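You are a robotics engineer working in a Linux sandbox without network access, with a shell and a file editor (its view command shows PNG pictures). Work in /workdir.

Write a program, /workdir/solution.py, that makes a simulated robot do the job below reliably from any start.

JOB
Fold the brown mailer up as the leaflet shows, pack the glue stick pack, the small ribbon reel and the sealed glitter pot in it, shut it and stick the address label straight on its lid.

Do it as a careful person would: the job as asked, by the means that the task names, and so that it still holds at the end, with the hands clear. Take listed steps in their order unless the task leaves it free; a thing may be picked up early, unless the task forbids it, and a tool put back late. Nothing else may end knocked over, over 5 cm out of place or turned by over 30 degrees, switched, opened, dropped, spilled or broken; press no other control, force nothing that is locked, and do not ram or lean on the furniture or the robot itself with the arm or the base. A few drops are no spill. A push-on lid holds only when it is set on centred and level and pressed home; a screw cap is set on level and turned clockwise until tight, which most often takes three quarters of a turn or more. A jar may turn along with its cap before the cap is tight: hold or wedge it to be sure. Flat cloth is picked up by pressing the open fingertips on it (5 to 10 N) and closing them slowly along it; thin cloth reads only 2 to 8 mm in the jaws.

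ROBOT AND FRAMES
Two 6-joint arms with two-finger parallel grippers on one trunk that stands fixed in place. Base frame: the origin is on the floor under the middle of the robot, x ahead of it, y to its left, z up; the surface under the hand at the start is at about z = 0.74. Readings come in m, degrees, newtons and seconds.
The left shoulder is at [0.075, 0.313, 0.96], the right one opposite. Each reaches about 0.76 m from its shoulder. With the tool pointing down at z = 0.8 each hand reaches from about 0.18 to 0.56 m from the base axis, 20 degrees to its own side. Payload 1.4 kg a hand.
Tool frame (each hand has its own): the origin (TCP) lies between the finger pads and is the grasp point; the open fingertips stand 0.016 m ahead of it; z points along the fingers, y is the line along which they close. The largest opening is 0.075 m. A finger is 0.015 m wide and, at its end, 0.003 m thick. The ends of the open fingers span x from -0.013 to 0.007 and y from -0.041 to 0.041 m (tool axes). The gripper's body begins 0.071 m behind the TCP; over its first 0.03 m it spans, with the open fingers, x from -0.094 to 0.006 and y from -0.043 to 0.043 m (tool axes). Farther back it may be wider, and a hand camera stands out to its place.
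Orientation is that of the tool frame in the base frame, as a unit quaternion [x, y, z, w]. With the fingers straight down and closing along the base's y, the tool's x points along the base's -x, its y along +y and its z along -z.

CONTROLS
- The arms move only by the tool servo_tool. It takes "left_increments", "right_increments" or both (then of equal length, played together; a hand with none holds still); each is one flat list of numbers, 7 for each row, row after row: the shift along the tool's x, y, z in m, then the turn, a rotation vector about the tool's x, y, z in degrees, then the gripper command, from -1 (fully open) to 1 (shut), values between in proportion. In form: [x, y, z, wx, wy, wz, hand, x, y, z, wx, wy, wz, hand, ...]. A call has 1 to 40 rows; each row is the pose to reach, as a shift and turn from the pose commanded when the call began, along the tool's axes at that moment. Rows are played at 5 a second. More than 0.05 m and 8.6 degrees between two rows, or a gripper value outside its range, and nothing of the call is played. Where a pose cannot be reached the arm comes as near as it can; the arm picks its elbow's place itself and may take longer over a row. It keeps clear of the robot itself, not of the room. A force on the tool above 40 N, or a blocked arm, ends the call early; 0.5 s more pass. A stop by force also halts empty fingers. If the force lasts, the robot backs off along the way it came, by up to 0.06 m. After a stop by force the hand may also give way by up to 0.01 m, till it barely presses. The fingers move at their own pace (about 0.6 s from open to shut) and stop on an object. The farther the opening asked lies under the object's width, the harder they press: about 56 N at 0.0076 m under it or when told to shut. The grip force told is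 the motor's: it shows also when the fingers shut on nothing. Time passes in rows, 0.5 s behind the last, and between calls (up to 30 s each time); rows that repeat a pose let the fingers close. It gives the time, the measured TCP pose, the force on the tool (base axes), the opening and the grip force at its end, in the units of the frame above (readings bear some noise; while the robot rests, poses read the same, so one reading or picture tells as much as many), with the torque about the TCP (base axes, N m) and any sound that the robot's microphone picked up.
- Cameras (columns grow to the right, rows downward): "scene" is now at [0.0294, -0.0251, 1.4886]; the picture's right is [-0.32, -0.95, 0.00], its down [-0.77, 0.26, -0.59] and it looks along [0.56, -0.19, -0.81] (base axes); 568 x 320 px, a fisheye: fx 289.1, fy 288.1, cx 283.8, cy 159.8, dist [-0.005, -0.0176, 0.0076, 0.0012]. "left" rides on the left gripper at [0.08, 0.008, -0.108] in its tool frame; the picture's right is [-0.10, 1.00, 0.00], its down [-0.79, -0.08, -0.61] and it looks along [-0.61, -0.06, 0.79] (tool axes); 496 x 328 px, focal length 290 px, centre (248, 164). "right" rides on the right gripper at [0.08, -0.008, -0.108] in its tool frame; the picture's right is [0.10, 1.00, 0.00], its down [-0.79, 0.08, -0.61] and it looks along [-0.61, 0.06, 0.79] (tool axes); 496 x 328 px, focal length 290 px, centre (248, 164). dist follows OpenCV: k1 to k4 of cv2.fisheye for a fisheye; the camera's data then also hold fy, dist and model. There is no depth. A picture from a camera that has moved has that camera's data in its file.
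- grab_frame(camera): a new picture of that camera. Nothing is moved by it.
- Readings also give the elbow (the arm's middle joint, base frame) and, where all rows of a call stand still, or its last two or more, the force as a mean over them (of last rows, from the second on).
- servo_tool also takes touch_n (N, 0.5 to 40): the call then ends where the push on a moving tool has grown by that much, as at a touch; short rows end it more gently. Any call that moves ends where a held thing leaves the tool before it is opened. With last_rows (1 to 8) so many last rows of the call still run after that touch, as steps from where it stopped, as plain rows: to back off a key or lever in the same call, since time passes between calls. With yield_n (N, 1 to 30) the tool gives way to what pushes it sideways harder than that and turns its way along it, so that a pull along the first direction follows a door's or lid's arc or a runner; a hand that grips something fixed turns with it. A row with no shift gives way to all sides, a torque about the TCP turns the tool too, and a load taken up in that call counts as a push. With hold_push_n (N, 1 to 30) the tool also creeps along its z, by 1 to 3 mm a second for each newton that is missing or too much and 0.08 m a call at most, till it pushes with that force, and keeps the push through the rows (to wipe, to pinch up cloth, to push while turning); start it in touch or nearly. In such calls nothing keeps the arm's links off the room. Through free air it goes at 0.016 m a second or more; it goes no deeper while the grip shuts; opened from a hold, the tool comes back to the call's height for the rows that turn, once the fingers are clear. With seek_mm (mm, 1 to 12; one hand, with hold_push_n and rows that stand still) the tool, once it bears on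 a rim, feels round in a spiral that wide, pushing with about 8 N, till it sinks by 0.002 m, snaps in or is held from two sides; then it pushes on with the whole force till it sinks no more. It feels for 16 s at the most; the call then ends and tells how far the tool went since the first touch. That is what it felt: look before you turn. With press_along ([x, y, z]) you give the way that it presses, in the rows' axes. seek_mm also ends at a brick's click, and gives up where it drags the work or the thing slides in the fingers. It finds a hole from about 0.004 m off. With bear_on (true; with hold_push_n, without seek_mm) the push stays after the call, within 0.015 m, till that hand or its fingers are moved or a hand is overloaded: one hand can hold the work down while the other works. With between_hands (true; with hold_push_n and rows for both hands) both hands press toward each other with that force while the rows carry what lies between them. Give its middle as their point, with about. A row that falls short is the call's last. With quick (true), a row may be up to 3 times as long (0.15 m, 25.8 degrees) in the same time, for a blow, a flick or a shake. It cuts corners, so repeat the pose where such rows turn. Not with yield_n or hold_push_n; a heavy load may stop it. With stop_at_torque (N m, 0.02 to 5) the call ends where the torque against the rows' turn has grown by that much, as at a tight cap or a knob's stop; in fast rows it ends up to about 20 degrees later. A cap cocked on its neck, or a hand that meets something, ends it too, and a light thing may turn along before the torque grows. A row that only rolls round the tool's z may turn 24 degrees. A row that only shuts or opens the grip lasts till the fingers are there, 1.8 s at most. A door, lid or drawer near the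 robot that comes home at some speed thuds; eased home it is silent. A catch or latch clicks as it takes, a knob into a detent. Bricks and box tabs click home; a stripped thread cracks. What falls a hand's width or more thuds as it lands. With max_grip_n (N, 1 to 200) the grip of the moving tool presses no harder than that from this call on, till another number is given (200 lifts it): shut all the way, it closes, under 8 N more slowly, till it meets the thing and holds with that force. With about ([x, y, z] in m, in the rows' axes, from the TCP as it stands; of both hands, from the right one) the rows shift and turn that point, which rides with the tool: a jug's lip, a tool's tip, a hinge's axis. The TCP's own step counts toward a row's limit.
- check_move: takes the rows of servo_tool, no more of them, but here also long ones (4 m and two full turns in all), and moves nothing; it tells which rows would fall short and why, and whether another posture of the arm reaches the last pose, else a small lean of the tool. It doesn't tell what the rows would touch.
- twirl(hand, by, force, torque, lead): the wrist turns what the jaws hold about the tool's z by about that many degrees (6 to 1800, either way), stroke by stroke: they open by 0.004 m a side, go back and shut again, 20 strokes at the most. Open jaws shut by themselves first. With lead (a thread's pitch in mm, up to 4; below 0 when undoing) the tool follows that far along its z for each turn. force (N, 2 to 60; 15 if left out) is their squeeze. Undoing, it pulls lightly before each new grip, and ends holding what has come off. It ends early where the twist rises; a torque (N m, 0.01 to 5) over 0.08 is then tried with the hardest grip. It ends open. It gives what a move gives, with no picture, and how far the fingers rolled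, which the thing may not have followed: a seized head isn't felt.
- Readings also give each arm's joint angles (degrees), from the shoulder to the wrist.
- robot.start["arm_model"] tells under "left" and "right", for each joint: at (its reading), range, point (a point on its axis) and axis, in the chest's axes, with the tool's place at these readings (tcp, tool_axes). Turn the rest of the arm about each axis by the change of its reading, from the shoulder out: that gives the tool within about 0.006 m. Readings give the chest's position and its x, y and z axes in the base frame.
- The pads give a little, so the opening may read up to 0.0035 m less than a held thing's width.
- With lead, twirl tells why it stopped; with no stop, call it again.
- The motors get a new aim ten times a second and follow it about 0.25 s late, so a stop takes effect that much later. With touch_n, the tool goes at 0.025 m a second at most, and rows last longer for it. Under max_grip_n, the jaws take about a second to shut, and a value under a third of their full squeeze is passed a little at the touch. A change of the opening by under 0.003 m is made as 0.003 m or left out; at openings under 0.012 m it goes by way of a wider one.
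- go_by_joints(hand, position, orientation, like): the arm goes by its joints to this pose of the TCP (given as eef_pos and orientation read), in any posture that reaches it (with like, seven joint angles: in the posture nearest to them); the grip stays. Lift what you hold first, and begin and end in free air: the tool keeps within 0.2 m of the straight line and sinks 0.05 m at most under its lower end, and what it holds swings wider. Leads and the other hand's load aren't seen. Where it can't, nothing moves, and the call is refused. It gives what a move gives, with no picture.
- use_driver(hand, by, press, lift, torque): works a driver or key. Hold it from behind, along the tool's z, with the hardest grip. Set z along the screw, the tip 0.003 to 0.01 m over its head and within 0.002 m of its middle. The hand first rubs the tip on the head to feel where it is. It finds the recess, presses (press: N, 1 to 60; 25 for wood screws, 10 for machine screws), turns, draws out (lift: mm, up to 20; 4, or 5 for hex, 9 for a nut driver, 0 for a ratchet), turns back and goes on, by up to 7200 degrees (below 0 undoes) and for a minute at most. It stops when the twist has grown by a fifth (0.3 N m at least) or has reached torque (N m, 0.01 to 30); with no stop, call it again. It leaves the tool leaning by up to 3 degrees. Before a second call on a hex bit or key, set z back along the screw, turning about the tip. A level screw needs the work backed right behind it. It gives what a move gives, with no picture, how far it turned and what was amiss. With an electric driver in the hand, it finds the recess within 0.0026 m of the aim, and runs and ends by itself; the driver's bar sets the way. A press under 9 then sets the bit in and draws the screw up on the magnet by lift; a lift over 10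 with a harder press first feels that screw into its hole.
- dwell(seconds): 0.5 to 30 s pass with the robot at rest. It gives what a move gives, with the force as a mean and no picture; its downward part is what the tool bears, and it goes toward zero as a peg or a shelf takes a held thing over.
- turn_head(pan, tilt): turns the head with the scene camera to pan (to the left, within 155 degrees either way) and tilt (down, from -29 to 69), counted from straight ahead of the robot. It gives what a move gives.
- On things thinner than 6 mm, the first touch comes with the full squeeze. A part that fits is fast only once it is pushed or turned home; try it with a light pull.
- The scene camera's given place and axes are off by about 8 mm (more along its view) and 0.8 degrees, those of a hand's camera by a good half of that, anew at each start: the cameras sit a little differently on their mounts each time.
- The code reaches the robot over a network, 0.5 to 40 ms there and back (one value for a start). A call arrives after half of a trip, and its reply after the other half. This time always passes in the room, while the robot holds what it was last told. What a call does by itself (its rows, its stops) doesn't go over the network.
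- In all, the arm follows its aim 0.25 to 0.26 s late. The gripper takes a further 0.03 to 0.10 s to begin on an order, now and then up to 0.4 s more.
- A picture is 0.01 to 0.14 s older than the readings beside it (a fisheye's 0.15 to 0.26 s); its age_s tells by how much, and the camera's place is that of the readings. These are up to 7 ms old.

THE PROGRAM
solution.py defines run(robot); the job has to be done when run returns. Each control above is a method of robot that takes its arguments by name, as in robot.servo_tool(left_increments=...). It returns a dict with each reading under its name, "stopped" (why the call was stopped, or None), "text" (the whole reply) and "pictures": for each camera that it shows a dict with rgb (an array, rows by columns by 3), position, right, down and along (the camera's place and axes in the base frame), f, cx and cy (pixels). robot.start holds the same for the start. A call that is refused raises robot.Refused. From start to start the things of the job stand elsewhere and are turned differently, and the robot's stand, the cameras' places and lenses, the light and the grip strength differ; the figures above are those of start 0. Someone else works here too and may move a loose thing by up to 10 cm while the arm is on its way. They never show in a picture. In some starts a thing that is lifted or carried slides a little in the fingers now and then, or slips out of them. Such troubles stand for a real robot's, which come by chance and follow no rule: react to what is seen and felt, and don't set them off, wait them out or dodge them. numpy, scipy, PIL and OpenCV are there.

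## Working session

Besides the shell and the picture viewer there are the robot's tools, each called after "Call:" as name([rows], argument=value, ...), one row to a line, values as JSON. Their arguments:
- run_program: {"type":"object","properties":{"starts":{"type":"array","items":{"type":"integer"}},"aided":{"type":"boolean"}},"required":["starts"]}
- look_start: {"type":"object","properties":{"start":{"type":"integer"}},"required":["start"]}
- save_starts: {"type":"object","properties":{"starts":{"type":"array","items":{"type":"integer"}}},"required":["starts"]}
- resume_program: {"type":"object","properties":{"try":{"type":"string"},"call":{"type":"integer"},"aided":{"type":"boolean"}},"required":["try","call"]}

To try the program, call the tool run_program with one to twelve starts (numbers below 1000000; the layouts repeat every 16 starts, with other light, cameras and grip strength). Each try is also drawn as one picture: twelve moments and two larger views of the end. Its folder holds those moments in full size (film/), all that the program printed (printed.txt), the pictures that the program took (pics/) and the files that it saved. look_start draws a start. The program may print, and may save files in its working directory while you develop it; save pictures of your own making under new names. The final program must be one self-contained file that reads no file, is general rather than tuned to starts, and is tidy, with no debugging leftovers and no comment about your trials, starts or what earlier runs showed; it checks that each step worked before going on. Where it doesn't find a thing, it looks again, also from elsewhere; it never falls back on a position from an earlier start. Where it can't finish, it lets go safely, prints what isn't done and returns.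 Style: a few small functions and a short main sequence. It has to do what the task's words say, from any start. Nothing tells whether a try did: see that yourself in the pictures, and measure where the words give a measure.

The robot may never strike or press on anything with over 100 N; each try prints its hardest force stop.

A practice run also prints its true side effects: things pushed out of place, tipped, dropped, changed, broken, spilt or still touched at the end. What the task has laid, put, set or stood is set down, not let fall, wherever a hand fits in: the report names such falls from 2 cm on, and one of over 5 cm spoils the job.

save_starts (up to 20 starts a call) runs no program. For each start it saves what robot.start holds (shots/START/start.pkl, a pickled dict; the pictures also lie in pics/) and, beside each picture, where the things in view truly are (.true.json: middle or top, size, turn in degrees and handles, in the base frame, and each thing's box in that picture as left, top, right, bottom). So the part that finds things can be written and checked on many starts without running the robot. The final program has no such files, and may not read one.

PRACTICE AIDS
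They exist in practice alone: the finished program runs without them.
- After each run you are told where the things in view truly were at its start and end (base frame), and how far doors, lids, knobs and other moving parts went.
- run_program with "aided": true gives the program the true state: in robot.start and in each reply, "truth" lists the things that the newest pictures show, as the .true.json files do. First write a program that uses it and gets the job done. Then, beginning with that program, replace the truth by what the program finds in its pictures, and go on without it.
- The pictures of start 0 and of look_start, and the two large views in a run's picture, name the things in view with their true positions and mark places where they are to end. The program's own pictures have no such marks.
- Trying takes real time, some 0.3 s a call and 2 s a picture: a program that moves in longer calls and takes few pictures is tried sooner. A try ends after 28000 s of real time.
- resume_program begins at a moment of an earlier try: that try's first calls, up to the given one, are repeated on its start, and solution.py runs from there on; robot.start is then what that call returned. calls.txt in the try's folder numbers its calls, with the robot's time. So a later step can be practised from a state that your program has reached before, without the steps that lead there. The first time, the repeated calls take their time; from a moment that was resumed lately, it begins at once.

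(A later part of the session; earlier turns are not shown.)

Call:
run_program(starts=[120,121,122,123,124,125,126,127,128,129,130,131], aided=false)

```text
start 120: the program ran to its end; ended at 1082 s after 632 calls; force stops 0; side effects: none; picture: runs/111_start120/film.png
truly, at the start (base frame, m): brown mailer middle [0.435, -0.078, 0.741], turned -104.0 degrees; glue stick pack middle [0.566, 0.317, 0.761], turned -85.0 degrees; brown mailer inside top [0.438, -0.078, 0.743], turned -104.0 degrees; small ribbon reel middle [0.447, 0.254, 0.764], turned -3.0 degrees; sealed glitter pot middle [0.425, 0.342, 0.765], turned -71.0 degrees; address label middle [0.511, -0.366, 0.815], turned -82.0 degrees; brown mailer right inner wall middle [0.392, -0.246, 0.741], turned to -0.0 degrees (shut 90.0, open 0.0); brown mailer right wall top middle [0.399, -0.218, 0.741], turned to -0.0 degrees (shut 90.0, open 0.0); label feeder middle [0.556, -0.359, 0.777], turned -82.0 degrees; brown mailer right outer wall middle [0.407, -0.189, 0.741], turned to -0.0 degrees (shut 90.0, open 0.0); brown mailer right front ear middle [0.334, -0.163, 0.741], turned to -0.0 degrees (shut 90.0, open 0.0); order parts board middle [0.453, 0.322, 0.746], turned -98.0 degrees; brown mailer right back ear middle [0.483, -0.2, 0.741], turned to 0.0 degrees (shut 90.0, open 0.0); brown mailer right lid wing middle [0.562, -0.209, 0.741], turned to 0.0 degrees (shut 90.0, open 0.0)
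truly, at the end (base frame, m): address label middle [0.415, -0.073, 0.794], turned -85.0 degrees; order parts board middle [0.453, 0.322, 0.746], turned -98.0 degrees; label feeder middle [0.556, -0.359, 0.777], turned -82.0 degrees
truly, parts that move: brown mailer right inner wall turns from 90 (shut) to 0 (open) degrees: -0 at the start, -1.3 to 109.6 on the way, 86.4 at the end; brown mailer right wall top turns from 90 (shut) to 0 (open) degrees: -0 at the start, -6 to 98.7 on the way, 92.8 at the end; brown mailer right outer wall turns from 90 (shut) to 0 (open) degrees: -0 at the start, -14.4 to 90.5 on the way, 89.5 at the end; brown mailer right front ear turns from 90 (shut) to 0 (open) degrees: -0 at the start, -31 to 169.6 on the way, 89.4 at the end; brown mailer right back ear turns from 90 (shut) to 0 (open) degrees: 0 at the start, -32.3 to 146.7 on the way, 89.4 at the end; brown mailer right lid wing turns from 90 (shut) to 0 (open) degrees: 0 at the start, 0 to 172 on the way, 88.8 at the end; brown mailer front wall turns from 90 (shut) to 0 (open) degrees: 0 at the start, 0 to 147.6 on the way, 89.2 at the end; brown mailer back wall turns from 90 (shut) to 0 (open) degrees: -0 at the start, -0 to 147.9 on the way, 91.2 at the end

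start 121: the program ran to its end; ended at 1067 s after 624 calls; force stops 0; side effects: none; picture: runs/111_start121/film.png
truly, at the start (base frame, m): brown mailer middle [0.428, 0.02, 0.741], turned -122.0 degrees; glue stick pack middle [0.567, 0.436, 0.757], turned -169.0 degrees; brown mailer inside top [0.431, 0.018, 0.743], turned -122.0 degrees; small ribbon reel middle [0.495, 0.286, 0.764], turned 36.0 degrees; sealed glitter pot middle [0.448, 0.405, 0.765], turned 146.0 degrees; address label middle [0.488, -0.29, 0.815], turned -122.0 degrees; order parts board middle [0.49, 0.345, 0.746], turned -90.0 degrees; brown mailer left front ear middle [0.419, 0.151, 0.741], turned to -0.0 degrees (shut 90.0, open 0.0); brown mailer left inner wall middle [0.519, 0.167, 0.741], turned to -0.0 degrees (shut 90.0, open 0.0); brown mailer left wall top middle [0.504, 0.143, 0.741], turned to -0.0 degrees (shut 90.0, open 0.0); brown mailer left outer wall middle [0.488, 0.117, 0.741], turned to -0.0 degrees (shut 90.0, open 0.0); label feeder middle [0.527, -0.314, 0.777], turned -122.0 degrees; brown mailer front wall middle [0.362, 0.061, 0.741], turned to 0.0 degrees (shut 90.0, open 0.0); brown mailer right inner wall middle [0.336, -0.128, 0.741], turned to -0.0 degrees (shut 90.0, open 0.0); brown mailer left back ear middle [0.549, 0.07, 0.741], turned to 0.0 degrees (shut 90.0, open 0.0); brown mailer right wall top middle [0.351, -0.103, 0.741], turned to -0.0 degrees (shut 90.0, open 0.0)
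truly, at the end (base frame, m): address label middle [0.417, -0.015, 0.794], turned -86.0 degrees; order parts board middle [0.49, 0.345, 0.746], turned -90.0 degrees; label feeder middle [0.527, -0.314, 0.777], turned -122.0 degrees
truly, parts that move: brown mailer left front ear turns from 90 (shut) to 0 (open) degrees: -0 at the start, -53.3 to 163.8 on the way, 89.4 at the end; brown mailer left inner wall turns from 90 (shut) to 0 (open) degrees: -0 at the start, -0 to 110.1 on the way, 84.4 at the end; brown mailer left wall top turns from 90 (shut) to 0 (open) degrees: -0 at the start, -0 to 99.2 on the way, 94.8 at the end; brown mailer left outer wall turns from 90 (shut) to 0 (open) degrees: -0 at the start, -0.1 to 90.5 on the way, 89.5 at the end; brown mailer front wall turns from 90 (shut) to 0 (open) degrees: 0 at the start, 0 to 153.4 on the way, 89.3 at the end; brown mailer right inner wall turns from 90 (shut) to 0 (open) degrees: -0 at the start, -1.8 to 109.7 on the way, 89.1 at the end; brown mailer left back ear turns from 90 (shut) to 0 (open) degrees: 0 at the start, -40.7 to 151.7 on the way, 89.4 at the end; brown mailer right wall top turns from 90 (shut) to 0 (open) degrees: -0 at the start, -0.8 to 99.4 on the way, 90.1 at the end

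start 122: the program ran to its end; ended at 1221 s after 697 calls; force stops 0; side effects: none; picture: runs/111_start122/film.png
truly, at the start (base frame, m): brown mailer middle [0.334, -0.08, 0.741], turned -132.0 degrees; glue stick pack middle [0.442, 0.246, 0.761], turned -96.0 degrees; brown mailer inside top [0.337, -0.083, 0.743], turned -132.0 degrees; small ribbon reel middle [0.218, 0.183, 0.76], turned 42.0 degrees; sealed glitter pot middle [0.372, 0.235, 0.765], turned -140.0 degrees; address label middle [0.312, -0.443, 0.815], turned -110.0 degrees; brown mailer right back ear middle [0.32, -0.211, 0.741], turned to 0.0 degrees (shut 90.0, open 0.0); order parts board middle [0.357, 0.254, 0.746], turned -96.0 degrees; brown mailer back wall middle [0.392, -0.132, 0.741], turned to -0.0 degrees (shut 90.0, open 0.0); brown mailer right lid wing middle [0.386, -0.255, 0.741], turned to 0.0 degrees (shut 90.0, open 0.0); brown mailer right outer wall middle [0.257, -0.166, 0.741], turned to -0.0 degrees (shut 90.0, open 0.0); brown mailer lid middle [0.449, -0.183, 0.741], turned to -0.0 degrees (shut 90.0, open 0.0); brown mailer right wall top middle [0.238, -0.189, 0.741], turned to -0.0 degrees (shut 90.0, open 0.0); brown mailer right inner wall middle [0.218, -0.21, 0.741], turned to -0.0 degrees (shut 90.0, open 0.0); brown mailer left front ear middle [0.348, 0.051, 0.741], turned to -0.0 degrees (shut 90.0, open 0.0); brown mailer tuck flap middle [0.504, -0.231, 0.741], turned to -0.0 degrees (shut 90.0, open 0.0)
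truly, at the end (base frame, m): address label middle [0.438, -0.078, 0.794], turned -85.0 degrees; label feeder middle [0.355, -0.458, 0.777], turned -110.0 degrees; order parts board middle [0.357, 0.254, 0.746], turned -96.0 degrees
truly, parts that move: brown mailer right back ear turns from 90 (shut) to 0 (open) degrees: 0 at the start, -29.5 to 149.3 on the way, 89.4 at the end; brown mailer back wall turns from 90 (shut) to 0 (open) degrees: -0 at the start, -0 to 147.2 on the way, 91.2 at the end; brown mailer right lid wing turns from 90 (shut) to 0 (open) degrees: 0 at the start, 0 to 172 on the way, 88.8 at the end; brown mailer right outer wall turns from 90 (shut) to 0 (open) degrees: -0 at the start, -0.1 to 90.5 on the way, 89.5 at the end; brown mailer lid turns from 90 (shut) to 0 (open) degrees: -0 at the start, -66.1 to 91.5 on the way, 91.5 at the end; brown mailer right wall top turns from 90 (shut) to 0 (open) degrees: -0 at the start, -1.1 to 98.6 on the way, 91.6 at the end; brown mailer right inner wall turns from 90 (shut) to 0 (open) degrees: -0 at the start, -3.3 to 111.5 on the way, 87.6 at the end; brown mailer left front ear turns from 90 (shut) to 0 (open) degrees: -0 at the start, -25.1 to 157 on the way, 89.4 at the end

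start 123: the program ran to its end; ended at 1154 s after 680 calls; force stops 0; side effects: none; picture: runs/111_start123/film.png
truly, at the start (base frame, m): brown mailer middle [0.447, -0.06, 0.741], turned 43.0 degrees; glue stick pack middle [0.493, 0.396, 0.754], turned 174.0 degrees; brown mailer inside top [0.445, -0.057, 0.743], turned 43.0 degrees; small ribbon reel middle [0.292, 0.367, 0.761], turned -98.0 degrees; sealed glitter pot middle [0.489, 0.279, 0.765], turned 4.0 degrees; address label middle [0.387, -0.323, 0.815], turned -59.0 degrees; brown mailer right lid wing middle [0.41, 0.119, 0.741], turned to 0.0 degrees (shut 90.0, open 0.0); order parts board middle [0.393, 0.284, 0.746], turned -86.0 degrees; brown mailer tuck flap middle [0.291, 0.105, 0.741], turned to -0.0 degrees (shut 90.0, open 0.0); brown mailer lid middle [0.341, 0.052, 0.741], turned to -0.0 degrees (shut 90.0, open 0.0); label feeder middle [0.426, -0.299, 0.777], turned -59.0 degrees; brown mailer right back ear middle [0.473, 0.07, 0.741], turned to 0.0 degrees (shut 90.0, open 0.0); brown mailer back wall middle [0.394, -0.003, 0.741], turned to -0.0 degrees (shut 90.0, open 0.0); brown mailer left lid wing middle [0.271, -0.013, 0.741], turned to 0.0 degrees (shut 90.0, open 0.0); brown mailer right outer wall middle [0.531, 0.019, 0.741], turned to -0.0 degrees (shut 90.0, open 0.0); brown mailer right wall top middle [0.553, 0.04, 0.741], turned to -0.0 degrees (shut 90.0, open 0.0)
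truly, at the end (base frame, m): address label middle [0.417, -0.032, 0.794], turned -89.0 degrees; order parts board middle [0.393, 0.284, 0.746], turned -86.0 degrees; label feeder middle [0.426, -0.299, 0.777], turned -59.0 degrees
truly, parts that move: brown mailer right lid wing turns from 90 (shut) to 0 (open) degrees: 0 at the start, 0 to 172 on the way, 88.8 at the end; brown mailer tuck flap turns from 90 (shut) to 0 (open) degrees: -0 at the start, -3.1 to 140.4 on the way, 88.1 at the end; brown mailer lid turns from 90 (shut) to 0 (open) degrees: -0 at the start, -69.5 to 91.5 on the way, 91.4 at the end; brown mailer right back ear turns from 90 (shut) to 0 (open) degrees: 0 at the start, -27.9 to 153.1 on the way, 89.4 at the end; brown mailer back wall turns from 90 (shut) to 0 (open) degrees: -0 at the start, -0 to 146.7 on the way, 91.2 at the end; brown mailer left lid wing turns from 90 (shut) to 0 (open) degrees: 0 at the start, 0 to 172 on the way, 88.8 at the end; brown mailer right outer wall turns from 90 (shut) to 0 (open) degrees: -0 at the start, -0.1 to 90.5 on the way, 89.5 at the end; brown mailer right wall top turns from 90 (shut) to 0 (open) degrees: -0 at the start, -0 to 98.2 on the way, 90.7 at the end

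start 124: the program ran to its end; ended at 1116 s after 647 calls; force stops 1, the hardest at 40 N; side effects: none; picture: runs/111_start124/film.png
truly, at the start (base frame, m): brown mailer middle [0.41, -0.102, 0.741], turned -108.0 degrees; glue stick pack middle [0.448, 0.138, 0.754], turned -11.0 degrees; brown mailer inside top [0.414, -0.103, 0.743], turned -108.0 degrees; small ribbon reel middle [0.347, 0.259, 0.76], turned -1.0 degrees; sealed glitter pot middle [0.562, 0.224, 0.765], turned 119.0 degrees; address label middle [0.428, -0.391, 0.815], turned -118.0 degrees; brown mailer right front ear middle [0.304, -0.18, 0.741], turned to -0.0 degrees (shut 90.0, open 0.0); brown mailer left front ear middle [0.371, 0.024, 0.741], turned to -0.0 degrees (shut 90.0, open 0.0); brown mailer front wall middle [0.336, -0.078, 0.741], turned to 0.0 degrees (shut 90.0, open 0.0); brown mailer right outer wall middle [0.374, -0.211, 0.741], turned to -0.0 degrees (shut 90.0, open 0.0); brown mailer right wall top middle [0.365, -0.24, 0.741], turned to -0.0 degrees (shut 90.0, open 0.0); brown mailer left inner wall middle [0.465, 0.063, 0.741], turned to -0.0 degrees (shut 90.0, open 0.0); brown mailer right inner wall middle [0.355, -0.267, 0.741], turned to -0.0 degrees (shut 90.0, open 0.0); brown mailer left wall top middle [0.456, 0.035, 0.741], turned to -0.0 degrees (shut 90.0, open 0.0); order parts board middle [0.485, 0.239, 0.746], turned -107.0 degrees; brown mailer left outer wall middle [0.446, 0.007, 0.741], turned to -0.0 degrees (shut 90.0, open 0.0)
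truly, at the end (base frame, m): address label middle [0.416, -0.125, 0.794], turned -89.0 degrees; label feeder middle [0.469, -0.412, 0.777], turned -118.0 degrees; brown mailer right wall top middle [0.417, -0.185, 0.795], turned to 89.7 degrees (shut 90.0, open 0.0); brown mailer right outer wall middle [0.417, -0.188, 0.768], turned to 89.5 degrees (shut 90.0, open 0.0); order parts board middle [0.485, 0.239, 0.746], turned -107.0 degrees; brown mailer right inner wall middle [0.417, -0.181, 0.769], turned to 89.5 degrees (shut 90.0, open 0.0)
truly, parts that move: brown mailer right front ear turns from 90 (shut) to 0 (open) degrees: -0 at the start, -19.7 to 164.8 on the way, 89.4 at the end; brown mailer left front ear turns from 90 (shut) to 0 (open) degrees: -0 at the start, -19.7 to 157.8 on the way, 89.4 at the end; brown mailer front wall turns from 90 (shut) to 0 (open) degrees: 0 at the start, 0 to 143.3 on the way, 89.3 at the end; brown mailer right outer wall turns from 90 (shut) to 0 (open) degrees: -0 at the start, -0.1 to 90 on the way, 89.5 at the end; brown mailer right wall top turns from 90 (shut) to 0 (open) degrees: -0 at the start, -0.4 to 97.6 on the way, 89.7 at the end; brown mailer left inner wall turns from 90 (shut) to 0 (open) degrees: -0 at the start, -0 to 113.3 on the way, 84.4 at the end; brown mailer right inner wall turns from 90 (shut) to 0 (open) degrees: -0 at the start, -0 to 111.2 on the way, 89.5 at the end; brown mailer left wall top turns from 90 (shut) to 0 (open) degrees: -0 at the start, -0 to 99.5 on the way, 94.8 at the end

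start 125: the program ran to its end; ended at 1111 s after 648 calls; force stops 0; side effects: none; picture: runs/111_start125/film.png
truly, at the start (base frame, m): brown mailer middle [0.459, -0.019, 0.741], turned 58.0 degrees; glue stick pack middle [0.516, 0.359, 0.761], turned 117.0 degrees; brown mailer inside top [0.456, -0.017, 0.743], turned 58.0 degrees; small ribbon reel middle [0.42, 0.268, 0.761], turned 2.0 degrees; sealed glitter pot middle [0.349, 0.375, 0.765], turned 128.0 degrees; address label middle [0.439, -0.329, 0.815], turned -97.0 degrees; brown mailer right lid wing middle [0.378, 0.144, 0.741], turned to 0.0 degrees (shut 90.0, open 0.0); order parts board middle [0.389, 0.352, 0.746], turned -73.0 degrees; brown mailer right back ear middle [0.451, 0.112, 0.741], turned to 0.0 degrees (shut 90.0, open 0.0); brown mailer tuck flap middle [0.266, 0.1, 0.741], turned to -0.0 degrees (shut 90.0, open 0.0); brown mailer lid middle [0.328, 0.062, 0.741], turned to -0.0 degrees (shut 90.0, open 0.0); label feeder middle [0.484, -0.334, 0.777], turned -97.0 degrees; brown mailer back wall middle [0.393, 0.022, 0.741], turned to -0.0 degrees (shut 90.0, open 0.0); brown mailer right wall top middle [0.536, 0.104, 0.741], turned to -0.0 degrees (shut 90.0, open 0.0); brown mailer right inner wall middle [0.551, 0.128, 0.741], turned to -0.0 degrees (shut 90.0, open 0.0); brown mailer right outer wall middle [0.52, 0.078, 0.741], turned to -0.0 degrees (shut 90.0, open 0.0)
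truly, at the end (base frame, m): address label middle [0.418, -0.042, 0.794], turned -90.0 degrees; order parts board middle [0.39, 0.352, 0.746], turned -73.0 degrees; label feeder middle [0.484, -0.334, 0.777], turned -97.0 degrees
truly, parts that move: brown mailer right lid wing turns from 90 (shut) to 0 (open) degrees: 0 at the start, 0 to 172 on the way, 89 at the end; brown mailer right back ear turns from 90 (shut) to 0 (open) degrees: 0 at the start, -28 to 153.3 on the way, 89.4 at the end; brown mailer tuck flap turns from 90 (shut) to 0 (open) degrees: -0 at the start, -3.4 to 132.5 on the way, 88 at the end; brown mailer lid turns from 90 (shut) to 0 (open) degrees: -0 at the start, -70.1 to 91.5 on the way, 91.5 at the end; brown mailer back wall turns from 90 (shut) to 0 (open) degrees: -0 at the start, -0.1 to 146.9 on the way, 91.2 at the end; brown mailer right wall top turns from 90 (shut) to 0 (open) degrees: -0 at the start, -0 to 97.9 on the way, 87.3 at the end; brown mailer right inner wall turns from 90 (shut) to 0 (open) degrees: -0 at the start, -0 to 110.9 on the way, 91.9 at the end; brown mailer right outer wall turns from 90 (shut) to 0 (open) degrees: -0 at the start, -0.1 to 90.5 on the way, 89.5 at the end

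start 126: the program ran to its end; ended at 1086 s after 625 calls; force stops 1, the hardest at 40 N; side effects: none; picture: runs/111_start126/film.png
truly, at the start (base frame, m): brown mailer middle [0.38, -0.017, 0.741], turned -87.0 degrees; glue stick pack middle [0.333, 0.278, 0.761], turned 171.0 degrees; brown mailer inside top [0.384, -0.017, 0.743], turned -87.0 degrees; small ribbon reel middle [0.367, 0.351, 0.764], turned -15.0 degrees; sealed glitter pot middle [0.476, 0.353, 0.765], turned -123.0 degrees; address label middle [0.352, -0.329, 0.815], turned -85.0 degrees; label feeder middle [0.397, -0.326, 0.777], turned -85.0 degrees; brown mailer left inner wall middle [0.37, 0.157, 0.741], turned to -0.0 degrees (shut 90.0, open 0.0); brown mailer left wall top middle [0.371, 0.128, 0.741], turned to -0.0 degrees (shut 90.0, open 0.0); order parts board middle [0.454, 0.294, 0.746], turned -88.0 degrees; brown mailer left outer wall middle [0.373, 0.098, 0.741], turned to -0.0 degrees (shut 90.0, open 0.0); brown mailer left front ear middle [0.297, 0.086, 0.741], turned to -0.0 degrees (shut 90.0, open 0.0); brown mailer left back ear middle [0.45, 0.095, 0.741], turned to 0.0 degrees (shut 90.0, open 0.0); brown mailer right inner wall middle [0.39, -0.19, 0.741], turned to -0.0 degrees (shut 90.0, open 0.0); brown mailer right wall top middle [0.388, -0.161, 0.741], turned to -0.0 degrees (shut 90.0, open 0.0); brown mailer right front ear middle [0.31, -0.128, 0.741], turned to -0.0 degrees (shut 90.0, open 0.0)
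truly, at the end (base frame, m): address label middle [0.42, -0.032, 0.794], turned -88.0 degrees; label feeder middle [0.397, -0.326, 0.777], turned -85.0 degrees; order parts board middle [0.454, 0.294, 0.746], turned -88.0 degrees
truly, parts that move: brown mailer left inner wall turns from 90 (shut) to 0 (open) degrees: -0 at the start, -0.5 to 112.6 on the way, 84.6 at the end; brown mailer left wall top turns from 90 (shut) to 0 (open) degrees: -0 at the start, -0.1 to 99.4 on the way, 94.6 at the end; brown mailer left outer wall turns from 90 (shut) to 0 (open) degrees: -0 at the start, -0.1 to 90.5 on the way, 89.5 at the end; brown mailer left front ear turns from 90 (shut) to 0 (open) degrees: -0 at the start, -21.1 to 166.9 on the way, 89.4 at the end; brown mailer left back ear turns from 90 (shut) to 0 (open) degrees: 0 at the start, -27.9 to 153.5 on the way, 89.4 at the end; brown mailer right inner wall turns from 90 (shut) to 0 (open) degrees: -0 at the start, -0 to 113.4 on the way, 89.9 at the end; brown mailer right wall top turns from 90 (shut) to 0 (open) degrees: -0 at the start, -0.1 to 97.8 on the way, 89.3 at the end; brown mailer right front ear turns from 90 (shut) to 0 (open) degrees: -0 at the start, -21.1 to 162.9 on the way, 89.4 at the end

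start 127: the program ran to its end; ended at 1111 s after 656 calls; force stops 1, the hardest at 40 N; side effects: none; picture: runs/111_start127/film.png
truly, at the start (base frame, m): brown mailer middle [0.442, -0.064, 0.741], turned 144.0 degrees; glue stick pack middle [0.464, 0.322, 0.761], turned -142.0 degrees; brown mailer inside top [0.44, -0.068, 0.743], turned 144.0 degrees; small ribbon reel middle [0.326, 0.173, 0.764], turned 40.0 degrees; sealed glitter pot middle [0.271, 0.342, 0.759], turned -40.0 degrees; brown mailer right back ear middle [0.311, -0.063, 0.741], turned to 0.0 degrees (shut 90.0, open 0.0); order parts board middle [0.36, 0.247, 0.746], turned -89.0 degrees; brown mailer right lid wing middle [0.273, -0.133, 0.741], turned to 0.0 degrees (shut 90.0, open 0.0); brown mailer back wall middle [0.396, -0.127, 0.741], turned to -0.0 degrees (shut 90.0, open 0.0); brown mailer right outer wall middle [0.35, 0.004, 0.741], turned to -0.0 degrees (shut 90.0, open 0.0); brown mailer right wall top middle [0.325, 0.021, 0.741], turned to -0.0 degrees (shut 90.0, open 0.0); brown mailer lid middle [0.351, -0.189, 0.741], turned to -0.0 degrees (shut 90.0, open 0.0); brown mailer right inner wall middle [0.302, 0.038, 0.741], turned to -0.0 degrees (shut 90.0, open 0.0); brown mailer right front ear middle [0.401, 0.061, 0.741], turned to -0.0 degrees (shut 90.0, open 0.0); brown mailer tuck flap middle [0.308, -0.248, 0.741], turned to -0.0 degrees (shut 90.0, open 0.0); brown mailer front wall middle [0.488, -0.002, 0.741], turned to 0.0 degrees (shut 90.0, open 0.0)
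truly, at the end (base frame, m): address label middle [0.412, -0.122, 0.794], turned -91.0 degrees; label feeder middle [0.381, -0.451, 0.777], turned -111.0 degrees; order parts board middle [0.36, 0.247, 0.746], turned -89.0 degrees; brown mailer right wall top middle [0.41, -0.182, 0.795], turned to 84.9 degrees (shut 90.0, open 0.0); brown mailer right outer wall middle [0.41, -0.186, 0.768], turned to 89.5 degrees (shut 90.0, open 0.0); brown mailer right inner wall middle [0.411, -0.179, 0.769], turned to 94.3 degrees (shut 90.0, open 0.0)
truly, parts that move: brown mailer right back ear turns from 90 (shut) to 0 (open) degrees: 0 at the start, -26.6 to 146.9 on the way, 89.4 at the end; brown mailer right lid wing turns from 90 (shut) to 0 (open) degrees: 0 at the start, 0 to 172 on the way, 88.8 at the end; brown mailer back wall turns from 90 (shut) to 0 (open) degrees: -0 at the start, -0.1 to 145.8 on the way, 91.2 at the end; brown mailer right outer wall turns from 90 (shut) to 0 (open) degrees: -0 at the start, -0.1 to 90 on the way, 89.5 at the end; brown mailer right wall top turns from 90 (shut) to 0 (open) degrees: -0 at the start, -0 to 91.4 on the way, 84.9 at the end; brown mailer lid turns from 90 (shut) to 0 (open) degrees: -0 at the start, -66.5 to 91.5 on the way, 91.5 at the end; brown mailer right inner wall turns from 90 (shut) to 0 (open) degrees: -0 at the start, -0 to 110.7 on the way, 94.3 at the end; brown mailer right front ear turns from 90 (shut) to 0 (open) degrees: -0 at the start, -24.1 to 156.2 on the way, 89.4 at the end

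start 128: the program ran to its end; ended at 1090 s after 632 calls; force stops 0; side effects: none; picture: runs/111_start128/film.png
truly, at the start (base frame, m): brown mailer middle [0.37, -0.067, 0.741], turned -91.0 degrees; glue stick pack middle [0.353, 0.374, 0.761], turned 141.0 degrees; brown mailer inside top [0.374, -0.067, 0.743], turned -91.0 degrees; small ribbon reel middle [0.579, 0.309, 0.76], turned 126.0 degrees; sealed glitter pot middle [0.491, 0.235, 0.765], turned 174.0 degrees; address label middle [0.452, -0.402, 0.815], turned -60.0 degrees; brown mailer right front ear middle [0.292, -0.173, 0.741], turned to -0.0 degrees (shut 90.0, open 0.0); brown mailer front wall middle [0.292, -0.066, 0.741], turned to 0.0 degrees (shut 90.0, open 0.0); brown mailer right outer wall middle [0.369, -0.182, 0.741], turned to -0.0 degrees (shut 90.0, open 0.0); brown mailer right wall top middle [0.369, -0.212, 0.741], turned to -0.0 degrees (shut 90.0, open 0.0); brown mailer right inner wall middle [0.368, -0.241, 0.741], turned to -0.0 degrees (shut 90.0, open 0.0); brown mailer right back ear middle [0.446, -0.175, 0.741], turned to 0.0 degrees (shut 90.0, open 0.0); brown mailer back wall middle [0.448, -0.068, 0.741], turned to -0.0 degrees (shut 90.0, open 0.0); brown mailer left front ear middle [0.295, 0.041, 0.741], turned to -0.0 degrees (shut 90.0, open 0.0); brown mailer left outer wall middle [0.371, 0.048, 0.741], turned to -0.0 degrees (shut 90.0, open 0.0); brown mailer left wall top middle [0.372, 0.078, 0.741], turned to -0.0 degrees (shut 90.0, open 0.0)
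truly, at the end (base frame, m): address label middle [0.416, -0.054, 0.794], turned -86.0 degrees; label feeder middle [0.491, -0.379, 0.777], turned -60.0 degrees; order parts board middle [0.441, 0.296, 0.746], turned -90.0 degrees
truly, parts that move: brown mailer right front ear turns from 90 (shut) to 0 (open) degrees: -0 at the start, -28.2 to 166.4 on the way, 89.4 at the end; brown mailer front wall turns from 90 (shut) to 0 (open) degrees: 0 at the start, 0 to 146.9 on the way, 89.2 at the end; brown mailer right outer wall turns from 90 (shut) to 0 (open) degrees: -0 at the start, -0.1 to 90.5 on the way, 89.5 at the end; brown mailer right wall top turns from 90 (shut) to 0 (open) degrees: -0 at the start, -0 to 99 on the way, 91.2 at the end; brown mailer right inner wall turns from 90 (shut) to 0 (open) degrees: -0 at the start, -1.6 to 109.5 on the way, 88 at the end; brown mailer right back ear turns from 90 (shut) to 0 (open) degrees: 0 at the start, -30.3 to 151.6 on the way, 89.4 at the end; brown mailer back wall turns from 90 (shut) to 0 (open) degrees: -0 at the start, -0.1 to 147.4 on the way, 91.2 at the end; brown mailer left front ear turns from 90 (shut) to 0 (open) degrees: -0 at the start, -28.2 to 162.7 on the way, 89.4 at the end

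start 129: the program ran to its end; ended at 1096 s after 640 calls; force stops 0; side effects: none; picture: runs/111_start129/film.png
truly, at the start (base frame, m): brown mailer middle [0.471, -0.197, 0.741], turned -123.0 degrees; glue stick pack middle [0.633, 0.179, 0.761], turned -46.0 degrees; brown mailer inside top [0.474, -0.199, 0.743], turned -123.0 degrees; small ribbon reel middle [0.413, 0.123, 0.76], turned -8.0 degrees; sealed glitter pot middle [0.549, 0.278, 0.765], turned -108.0 degrees; address label middle [0.565, -0.491, 0.815], turned -65.0 degrees; brown mailer right front ear middle [0.348, -0.244, 0.741], turned to -0.0 degrees (shut 90.0, open 0.0); brown mailer right outer wall middle [0.408, -0.293, 0.741], turned to -0.0 degrees (shut 90.0, open 0.0); brown mailer right wall top middle [0.391, -0.318, 0.741], turned to -0.0 degrees (shut 90.0, open 0.0); brown mailer front wall middle [0.405, -0.154, 0.741], turned to 0.0 degrees (shut 90.0, open 0.0); brown mailer right inner wall middle [0.375, -0.342, 0.741], turned to -0.0 degrees (shut 90.0, open 0.0); brown mailer right back ear middle [0.476, -0.328, 0.741], turned to 0.0 degrees (shut 90.0, open 0.0); brown mailer back wall middle [0.536, -0.239, 0.741], turned to -0.0 degrees (shut 90.0, open 0.0); brown mailer left front ear middle [0.465, -0.065, 0.741], turned to -0.0 degrees (shut 90.0, open 0.0); brown mailer left outer wall middle [0.533, -0.1, 0.741], turned to -0.0 degrees (shut 90.0, open 0.0); brown mailer right lid wing middle [0.548, -0.362, 0.741], turned to 0.0 degrees (shut 90.0, open 0.0)
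truly, at the end (base frame, m): address label middle [0.423, -0.165, 0.794], turned -94.0 degrees; brown mailer right wall top middle [0.419, -0.227, 0.795], turned to 82.9 degrees (shut 90.0, open 0.0); brown mailer right outer wall middle [0.419, -0.23, 0.768], turned to 89.5 degrees (shut 90.0, open 0.0); brown mailer right inner wall middle [0.419, -0.223, 0.77], turned to 96.3 degrees (shut 90.0, open 0.0); label feeder middle [0.606, -0.472, 0.777], turned -65.0 degrees
truly, parts that move: brown mailer right front ear turns from 90 (shut) to 0 (open) degrees: -0 at the start, -25.8 to 159.3 on the way, 89.4 at the end; brown mailer right outer wall turns from 90 (shut) to 0 (open) degrees: -0 at the start, -0.1 to 90.4 on the way, 89.5 at the end; brown mailer right wall top turns from 90 (shut) to 0 (open) degrees: -0 at the start, -0 to 92.7 on the way, 82.9 at the end; brown mailer front wall turns from 90 (shut) to 0 (open) degrees: 0 at the start, 0 to 145.5 on the way, 89.3 at the end; brown mailer right inner wall turns from 90 (shut) to 0 (open) degrees: -0 at the start, -0 to 111.6 on the way, 96.3 at the end; brown mailer right back ear turns from 90 (shut) to 0 (open) degrees: 0 at the start, -26.5 to 155.6 on the way, 89.4 at the end; brown mailer back wall turns from 90 (shut) to 0 (open) degrees: -0 at the start, -0 to 145.8 on the way, 91.2 at the end; brown mailer left front ear turns from 90 (shut) to 0 (open) degrees: -0 at the start, -25.8 to 159.8 on the way, 89.4 at the end

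start 130: the program ran to its end; ended at 1073 s after 643 calls; force stops 0; side effects: none; picture: runs/111_start130/film.png
truly, at the start (base frame, m): brown mailer middle [0.447, -0.11, 0.741], turned 163.0 degrees; glue stick pack middle [0.453, 0.117, 0.761], turned 0.0 degrees; brown mailer inside top [0.446, -0.114, 0.743], turned 163.0 degrees; small ribbon reel middle [0.348, 0.133, 0.764], turned 65.0 degrees; sealed glitter pot middle [0.504, 0.278, 0.76], turned 90.0 degrees; address label middle [0.395, -0.485, 0.815], turned -103.0 degrees; brown mailer right lid wing middle [0.311, -0.231, 0.741], turned to 0.0 degrees (shut 90.0, open 0.0); brown mailer right back ear middle [0.322, -0.153, 0.741], turned to 0.0 degrees (shut 90.0, open 0.0); brown mailer lid middle [0.403, -0.258, 0.741], turned to -0.0 degrees (shut 90.0, open 0.0); brown mailer back wall middle [0.425, -0.185, 0.741], turned to -0.0 degrees (shut 90.0, open 0.0); brown mailer right outer wall middle [0.337, -0.077, 0.741], turned to -0.0 degrees (shut 90.0, open 0.0); brown mailer tuck flap middle [0.382, -0.328, 0.741], turned to -0.0 degrees (shut 90.0, open 0.0); brown mailer right wall top middle [0.308, -0.069, 0.741], turned to -0.0 degrees (shut 90.0, open 0.0); brown mailer right inner wall middle [0.28, -0.061, 0.741], turned to -0.0 degrees (shut 90.0, open 0.0); brown mailer left lid wing middle [0.495, -0.286, 0.741], turned to 0.0 degrees (shut 90.0, open 0.0); brown mailer left back ear middle [0.528, -0.214, 0.741], turned to 0.0 degrees (shut 90.0, open 0.0)
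truly, at the end (base frame, m): address label middle [0.429, -0.159, 0.794], turned -97.0 degrees; label feeder middle [0.439, -0.495, 0.777], turned -103.0 degrees; brown mailer right wall top middle [0.422, -0.219, 0.795], turned to 90.1 degrees (shut 90.0, open 0.0); brown mailer right outer wall middle [0.422, -0.223, 0.768], turned to 89.5 degrees (shut 90.0, open 0.0); brown mailer right inner wall middle [0.423, -0.215, 0.769], turned to 89.2 degrees (shut 90.0, open 0.0); order parts board middle [0.436, 0.194, 0.746], turned -95.0 degrees
truly, parts that move: brown mailer right lid wing turns from 90 (shut) to 0 (open) degrees: 0 at the start, 0 to 172 on the way, 88.8 at the end; brown mailer right back ear turns from 90 (shut) to 0 (open) degrees: 0 at the start, -28.2 to 146.9 on the way, 89.4 at the end; brown mailer lid turns from 90 (shut) to 0 (open) degrees: -0 at the start, -65.2 to 91.5 on the way, 91.4 at the end; brown mailer back wall turns from 90 (shut) to 0 (open) degrees: -0 at the start, -0 to 146.9 on the way, 91.2 at the end; brown mailer right outer wall turns from 90 (shut) to 0 (open) degrees: -0 at the start, -0.1 to 90.5 on the way, 89.5 at the end; brown mailer tuck flap turns from 90 (shut) to 0 (open) degrees: -0 at the start, -1.6 to 137.4 on the way, 88.1 at the end; brown mailer right wall top turns from 90 (shut) to 0 (open) degrees: -0 at the start, -0 to 92.2 on the way, 90.1 at the end; brown mailer right inner wall turns from 90 (shut) to 0 (open) degrees: -0 at the start, -0.7 to 110.5 on the way, 89.2 at the end

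start 131: the program ran to its end; ended at 1171 s after 667 calls; force stops 0; side effects: none; picture: runs/111_start131/film.png
truly, at the start (base frame, m): brown mailer middle [0.501, -0.127, 0.741], turned -15.0 degrees; glue stick pack middle [0.599, 0.298, 0.761], turned 120.0 degrees; brown mailer inside top [0.502, -0.123, 0.743], turned -15.0 degrees; small ribbon reel middle [0.427, 0.323, 0.764], turned -173.0 degrees; sealed glitter pot middle [0.367, 0.205, 0.765], turned -139.0 degrees; address label middle [0.436, -0.366, 0.815], turned -110.0 degrees; brown mailer left inner wall middle [0.333, -0.082, 0.741], turned to -0.0 degrees (shut 90.0, open 0.0); brown mailer left wall top middle [0.361, -0.09, 0.741], turned to -0.0 degrees (shut 90.0, open 0.0); brown mailer left outer wall middle [0.39, -0.097, 0.741], turned to -0.0 degrees (shut 90.0, open 0.0); brown mailer left front ear middle [0.378, -0.173, 0.741], turned to -0.0 degrees (shut 90.0, open 0.0); brown mailer left back ear middle [0.417, -0.025, 0.741], turned to 0.0 degrees (shut 90.0, open 0.0); brown mailer front wall middle [0.481, -0.202, 0.741], turned to 0.0 degrees (shut 90.0, open 0.0); brown mailer left lid wing middle [0.448, 0.048, 0.741], turned to 0.0 degrees (shut 90.0, open 0.0); brown mailer back wall middle [0.521, -0.051, 0.741], turned to -0.0 degrees (shut 90.0, open 0.0); brown mailer lid middle [0.541, 0.023, 0.741], turned to -0.0 degrees (shut 90.0, open 0.0); label feeder middle [0.479, -0.381, 0.777], turned -110.0 degrees
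truly, at the end (base frame, m): address label middle [0.42, -0.081, 0.794], turned -87.0 degrees; label feeder middle [0.479, -0.381, 0.777], turned -110.0 degrees; order parts board middle [0.482, 0.251, 0.746], turned -92.0 degrees
truly, parts that move: brown mailer left inner wall turns from 90 (shut) to 0 (open) degrees: -0 at the start, -0 to 112.9 on the way, 84.5 at the end; brown mailer left wall top turns from 90 (shut) to 0 (open) degrees: -0 at the start, -0.2 to 99.5 on the way, 94.7 at the end; brown mailer left outer wall turns from 90 (shut) to 0 (open) degrees: -0 at the start, -0.1 to 90.5 on the way, 89.5 at the end; brown mailer left front ear turns from 90 (shut) to 0 (open) degrees: -0 at the start, -26.1 to 159.8 on the way, 89.4 at the end; brown mailer left back ear turns from 90 (shut) to 0 (open) degrees: 0 at the start, -31.6 to 154.3 on the way, 89.4 at the end; brown mailer front wall turns from 90 (shut) to 0 (open) degrees: 0 at the start, -0.1 to 145.6 on the way, 89.3 at the end; brown mailer left lid wing turns from 90 (shut) to 0 (open) degrees: 0 at the start, 0 to 172 on the way, 91.4 at the end; brown mailer back wall turns from 90 (shut) to 0 (open) degrees: -0 at the start, -0.1 to 147.7 on the way, 91.2 at the end
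```

```bash
cd /workdir; cp solution.py solution_111.py; python3 dev/ends.py 111; cat dev/ends.py
```

```text
/workdir/runs/111_start120 
/workdir/runs/111_start121 
/workdir/runs/111_start122 
/workdir/runs/111_start123 
/workdir/runs/111_start124 
/workdir/runs/111_start125 
/workdir/runs/111_start126 
/workdir/runs/111_start127 
/workdir/runs/111_start128 
/workdir/runs/111_start129 
/workdir/runs/111_start130 
/workdir/runs/111_start131 
import sys,glob,json,numpy as np
from PIL import Image,ImageDraw
run=sys.argv[1]; ds=sorted(glob.glob(f'/workdir/runs/{run}_start*'),key=lambda d:int(d.split('start')[1]))
im=Image.new('RGB',(4*400,3*300))
for i,d in enumerate(ds):
    fs=sorted(glob.glob(d+'/pics/*_left.png'))
    a=Image.open(fs[-2]).crop((68,0,468,300)); ImageDraw.Draw(a).text((4,4),d.split('_')[-1],fill='yellow'); im.paste(a,((i%4)*400,(i//4)*300))
    print(d,open(d+'/printed.txt').read()[:200])
im.save('/tmp/ends.png')
```

View /tmp/ends.png

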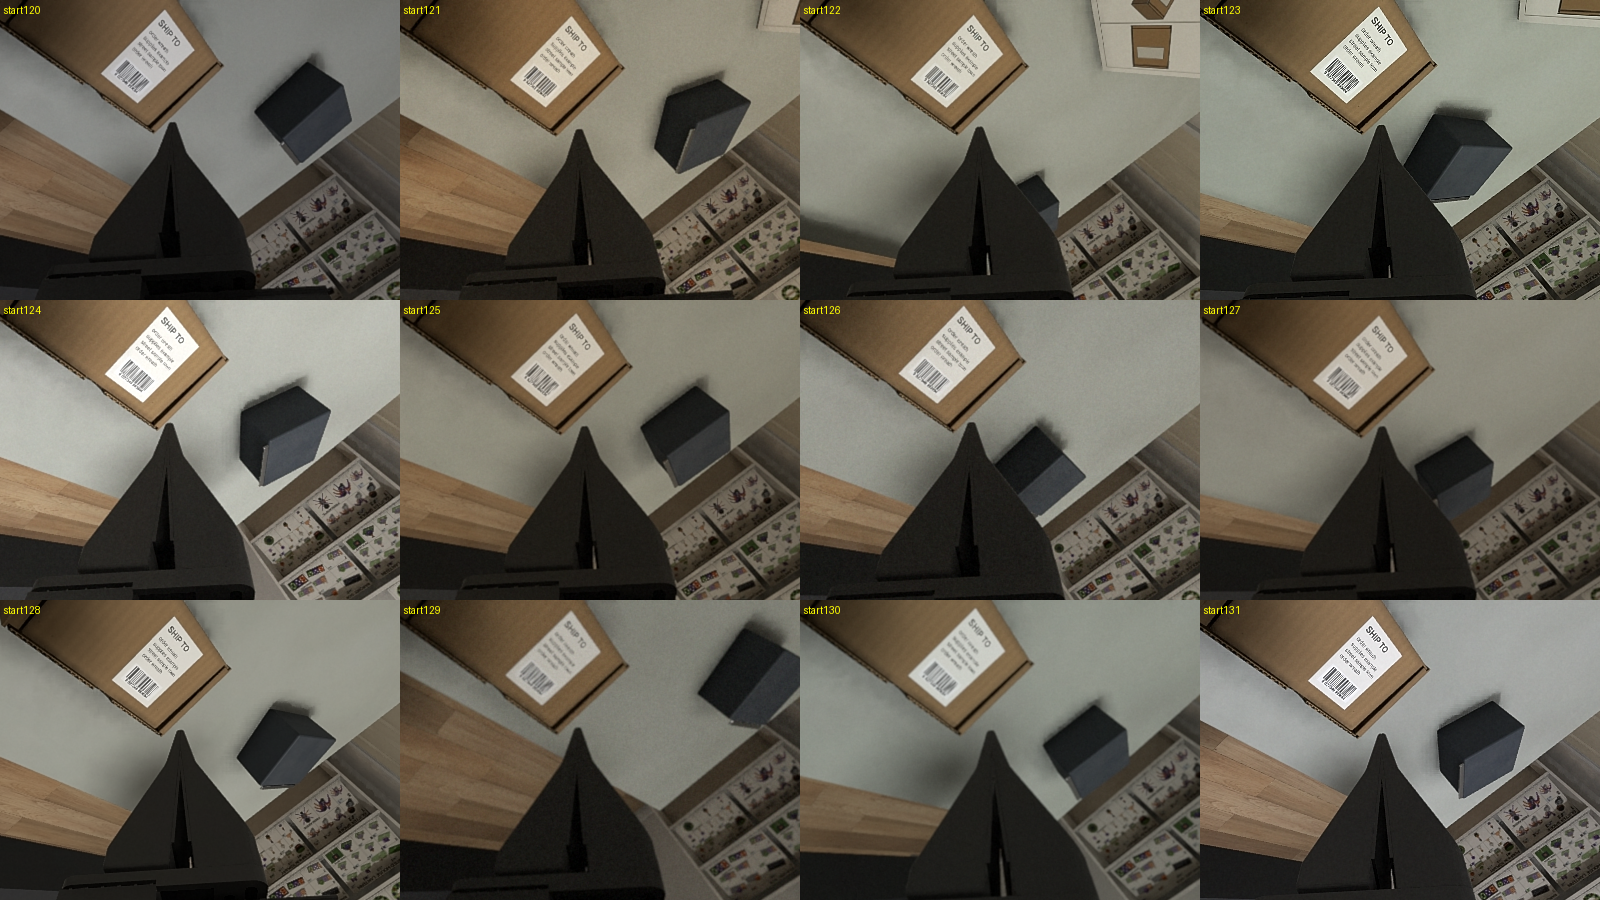

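```bash
cd /workdir; ls runs/111_start120; ls runs/111_start120/film; ls runs/111_start120/pics/*.png | wc -l; head -5 runs/111_start120/calls.txt; sed -n '/^def run/,$p' solution.py; grep -n "^def \|^class " solution.py | wc -l
```

```text
calls.txt
film
film.png
pics
printed.txt
solution.py
00_0s.png
01_66s.png
02_107s.png
03_194s.png
04_345s.png
05_505s.png
06_601s.png
07_720s.png
08_852s.png
09_987s.png
10_1005s.png
11_1082s.png
102
1 4.4 s servo_tool
2 5.4 s dwell
3 6.7 s turn_head
4 7.7 s dwell
5 7.8 s grab_frame
def run(robot):
    rig, undone = Rig(robot), list(JOB)
    try:
        while undone:
            carry_out(rig, undone[0])
            undone.pop(0)
    except Trouble as trouble:
        print(f'Gave up because {trouble}. Not done:', ', '.join(step.name for step in undone))
    try:
        leave(rig)
    except Trouble as trouble:
        print(f'The hands may not be clear: {trouble}')
146
```

View /workdir/runs/111_start122/film.png

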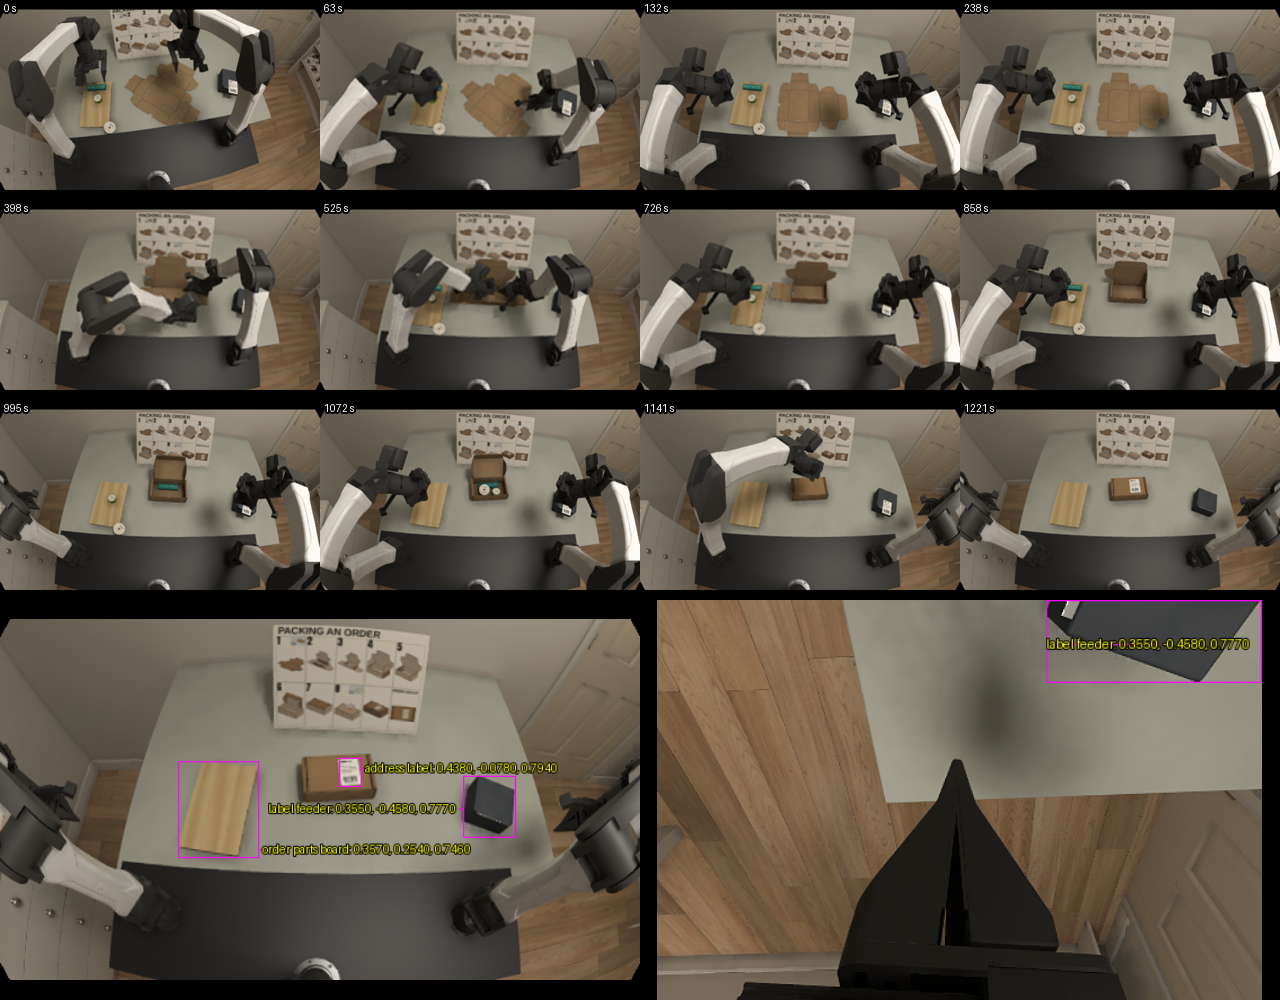

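```bash
cd /workdir; ls runs/111_start120/pics/*.png | xargs -n1 basename | tr '\n' ' '; echo; tail -130 runs/111_start120/calls.txt | grep -n grab | tr '\n' ';'; cat runs/111_start120/pics/*_scene.json | head -c 600
```

```text
000_left.png 000_right.png 000_scene.png 006_scene.png 011_left.png 014_left.png 018_left.png 023_left.png 026_left.png 033_right.png 037_right.png 041_right.png 044_right.png 048_right.png 054_scene.png 055_left.png 056_right.png 068_scene.png 081_scene.png 093_scene.png 105_scene.png 139_scene.png 140_left.png 141_right.png 145_scene.png 158_scene.png 159_left.png 160_right.png 171_scene.png 172_left.png 173_right.png 176_scene.png 177_left.png 178_right.png 206_scene.png 207_left.png 208_right.png 233_scene.png 234_left.png 235_right.png 260_scene.png 261_left.png 262_right.png 279_scene.png 280_left.png 281_right.png 287_right.png 344_scene.png 345_left.png 346_right.png 363_scene.png 364_left.png 365_right.png 371_left.png 415_scene.png 416_left.png 417_right.png 423_right.png 449_scene.png 450_left.png 451_right.png 458_left.png 482_scene.png 483_left.png 484_right.png 487_left.png 507_scene.png 508_left.png 509_right.png 512_scene.png 515_left.png 518_left.png 534_scene.png 535_left.png 536_right.png 539_scene.png 543_left.png 546_left.png 562_scene.png 563_left.png 564_right.png 567_scene.png 570_left.png 573_left.png 588_scene.png 589_left.png 590_right.png 593_left.png 626_scene.png 627_left.png 628_right.png 631_left.png 632_left.png 635_scene.png 638_right.png 647_left.png 651_left.png 671_left.png 672_left.png 675_scene.png 676_left.png 677_right.png 
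15:517 894.7 s grab_frame;16:518 894.7 s grab_frame;17:519 894.7 s grab_frame;20:522 901.8 s grab_frame;23:525 906.4 s grab_frame;26:528 908.3 s grab_frame;41:543 937.4 s grab_frame;42:544 937.4 s grab_frame;43:545 937.5 s grab_frame;46:548 942.5 s grab_frame;78:580 994.5 s grab_frame;79:581 994.5 s grab_frame;80:582 994.5 s grab_frame;83:585 998.7 s grab_frame;84:586 998.8 s grab_frame;87:589 1005.0 s grab_frame;90:592 1009.2 s grab_frame;99:601 1019.9 s grab_frame;103:605 1024.7 s grab_frame;122:624 1071.2 s grab_frame;123:625 1071.2 s grab_frame;126:628 1075.2 s grab_frame;127:629 1075.2 s grab_frame;128:630 1075.2 s grab_frame;{"position": [0.0491, 0.0138, 1.5164], "right": [0.1444, -0.9895, 0.0], "down": [-0.5795, -0.0846, -0.8106], "along": [0.8021, 0.1171, -0.5856], "f": 289.1, "cx": 283.8, "cy": 159.8, "fy": 288.1, "dist": [-0.005, -0.0176, 0.0076, 0.0012], "model": "fisheye", "age_s": 0.211}{"position": [0.0234, 0.0, 1.4781], "right": [0.0005, -1.0, 0.0], "down": [-0.8823, -0.0004, -0.4707], "along": [0.4707, 0.0002, -0.8823], "f": 289.1, "cx": 283.8, "cy": 159.8, "fy": 288.1, "dist": [-0.005, -0.0176, 0.0076, 0.0012], "model": "fisheye", "age_s": 0.2}{"position": [0.0234, 0.0, 1.4781], "right": [0.0005, -1.0, 
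```

```bash
cd /workdir; sed -n '/^JOB/,$p' solution.py | head -90
```

```text
JOB = [
    Step('finding the blank', get_ready, (), {}),
    Step('starting the walls', start_walls, (), {'back': 20, 'front': 10}),
    Step('folding the back wall', fold_back_wall, (), {'back': 80}),
    Step('turning the mailer', face_mailer, (0.014,), {'back': 70}),
    Step('folding the front wall', fold_front_wall, (), {'back': 60, 'front': 78}),
    *(Step(f'folding the {hand} ears', fold_ears, (hand,), {'back': 60, 'front': 70, f'{hand} back ear': 70, f'{hand} front ear': 70})
      for hand in ('left', 'right')),
    *(step for hand in ('right', 'left') for step in (
        Step(f'starting the {hand} wall', start_wall, (hand,), {f'{hand} outer': 14}),
        Step(f'rolling the {hand} wall', roll_wall, (hand,), {f'{hand} outer': 80, f'{hand} inner': 70}))),
    *(Step(f'folding the {hand} wing', fold_wing, (hand,), {'lid': -60, f'{hand} wing': 80}) for hand in ('right', 'left')),
    Step('folding the tuck flap', fold_flap, (), {'lid': -60, 'flap': 35}),
    *(Step(f'packing the {thing.name}', pack, (thing,), {'lid': -80, 'flap': 20}) for thing in (PACK, REEL, POT)),
    Step('shutting the lid', shut, (), {'lid': 85}),
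    Step('sticking the label on', stick_label, (), {'lid': 85})]


def carry_out(rig, step):
    """Do a step and look whether it worked; if not, back off and do it again."""
    trouble = None
    for _ in range(TRIES):
        try:
            if trouble:
                retreat(rig, *SIDE)
                survey(rig, step.goals)
            step.action(rig, *step.arguments)
            survey(rig, step.goals)
            for crease, least in step.goals.items():
                if rig.known.angle(crease) < least:
                    raise Trouble(f'the {crease} did not stay bent')
            return
        except (Trouble, ValueError, rig.robot.Refused) as error:
            trouble = error
    raise Trouble(trouble)


def leave(rig):
    """Put back what is still held, and take both hands out of the way."""
    retreat(rig, *SIDE)
    for hand, (taken, _) in rig.load.items():
        park(rig, hand)
        rig.arrive({hand: [raised(taken, 0.07)._replace(opening=0.), raised(taken, 0.003)._replace(opening=0., step=0.01)]})
        rig.grip(hand, taken.opening, max_grip_n=200)
        rig.arrive({hand: [backed(taken, 0.07)]})
    park(rig, *SIDE, wide=True)


def run(robot):
    rig, undone = Rig(robot), list(JOB)
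    try:
        while undone:
            carry_out(rig, undone[0])
            undone.pop(0)
    except Trouble as trouble:
        print(f'Gave up because {trouble}. Not done:', ', '.join(step.name for step in undone))
    try:
        leave(rig)
    except Trouble as trouble:
        print(f'The hands may not be clear: {trouble}')
```

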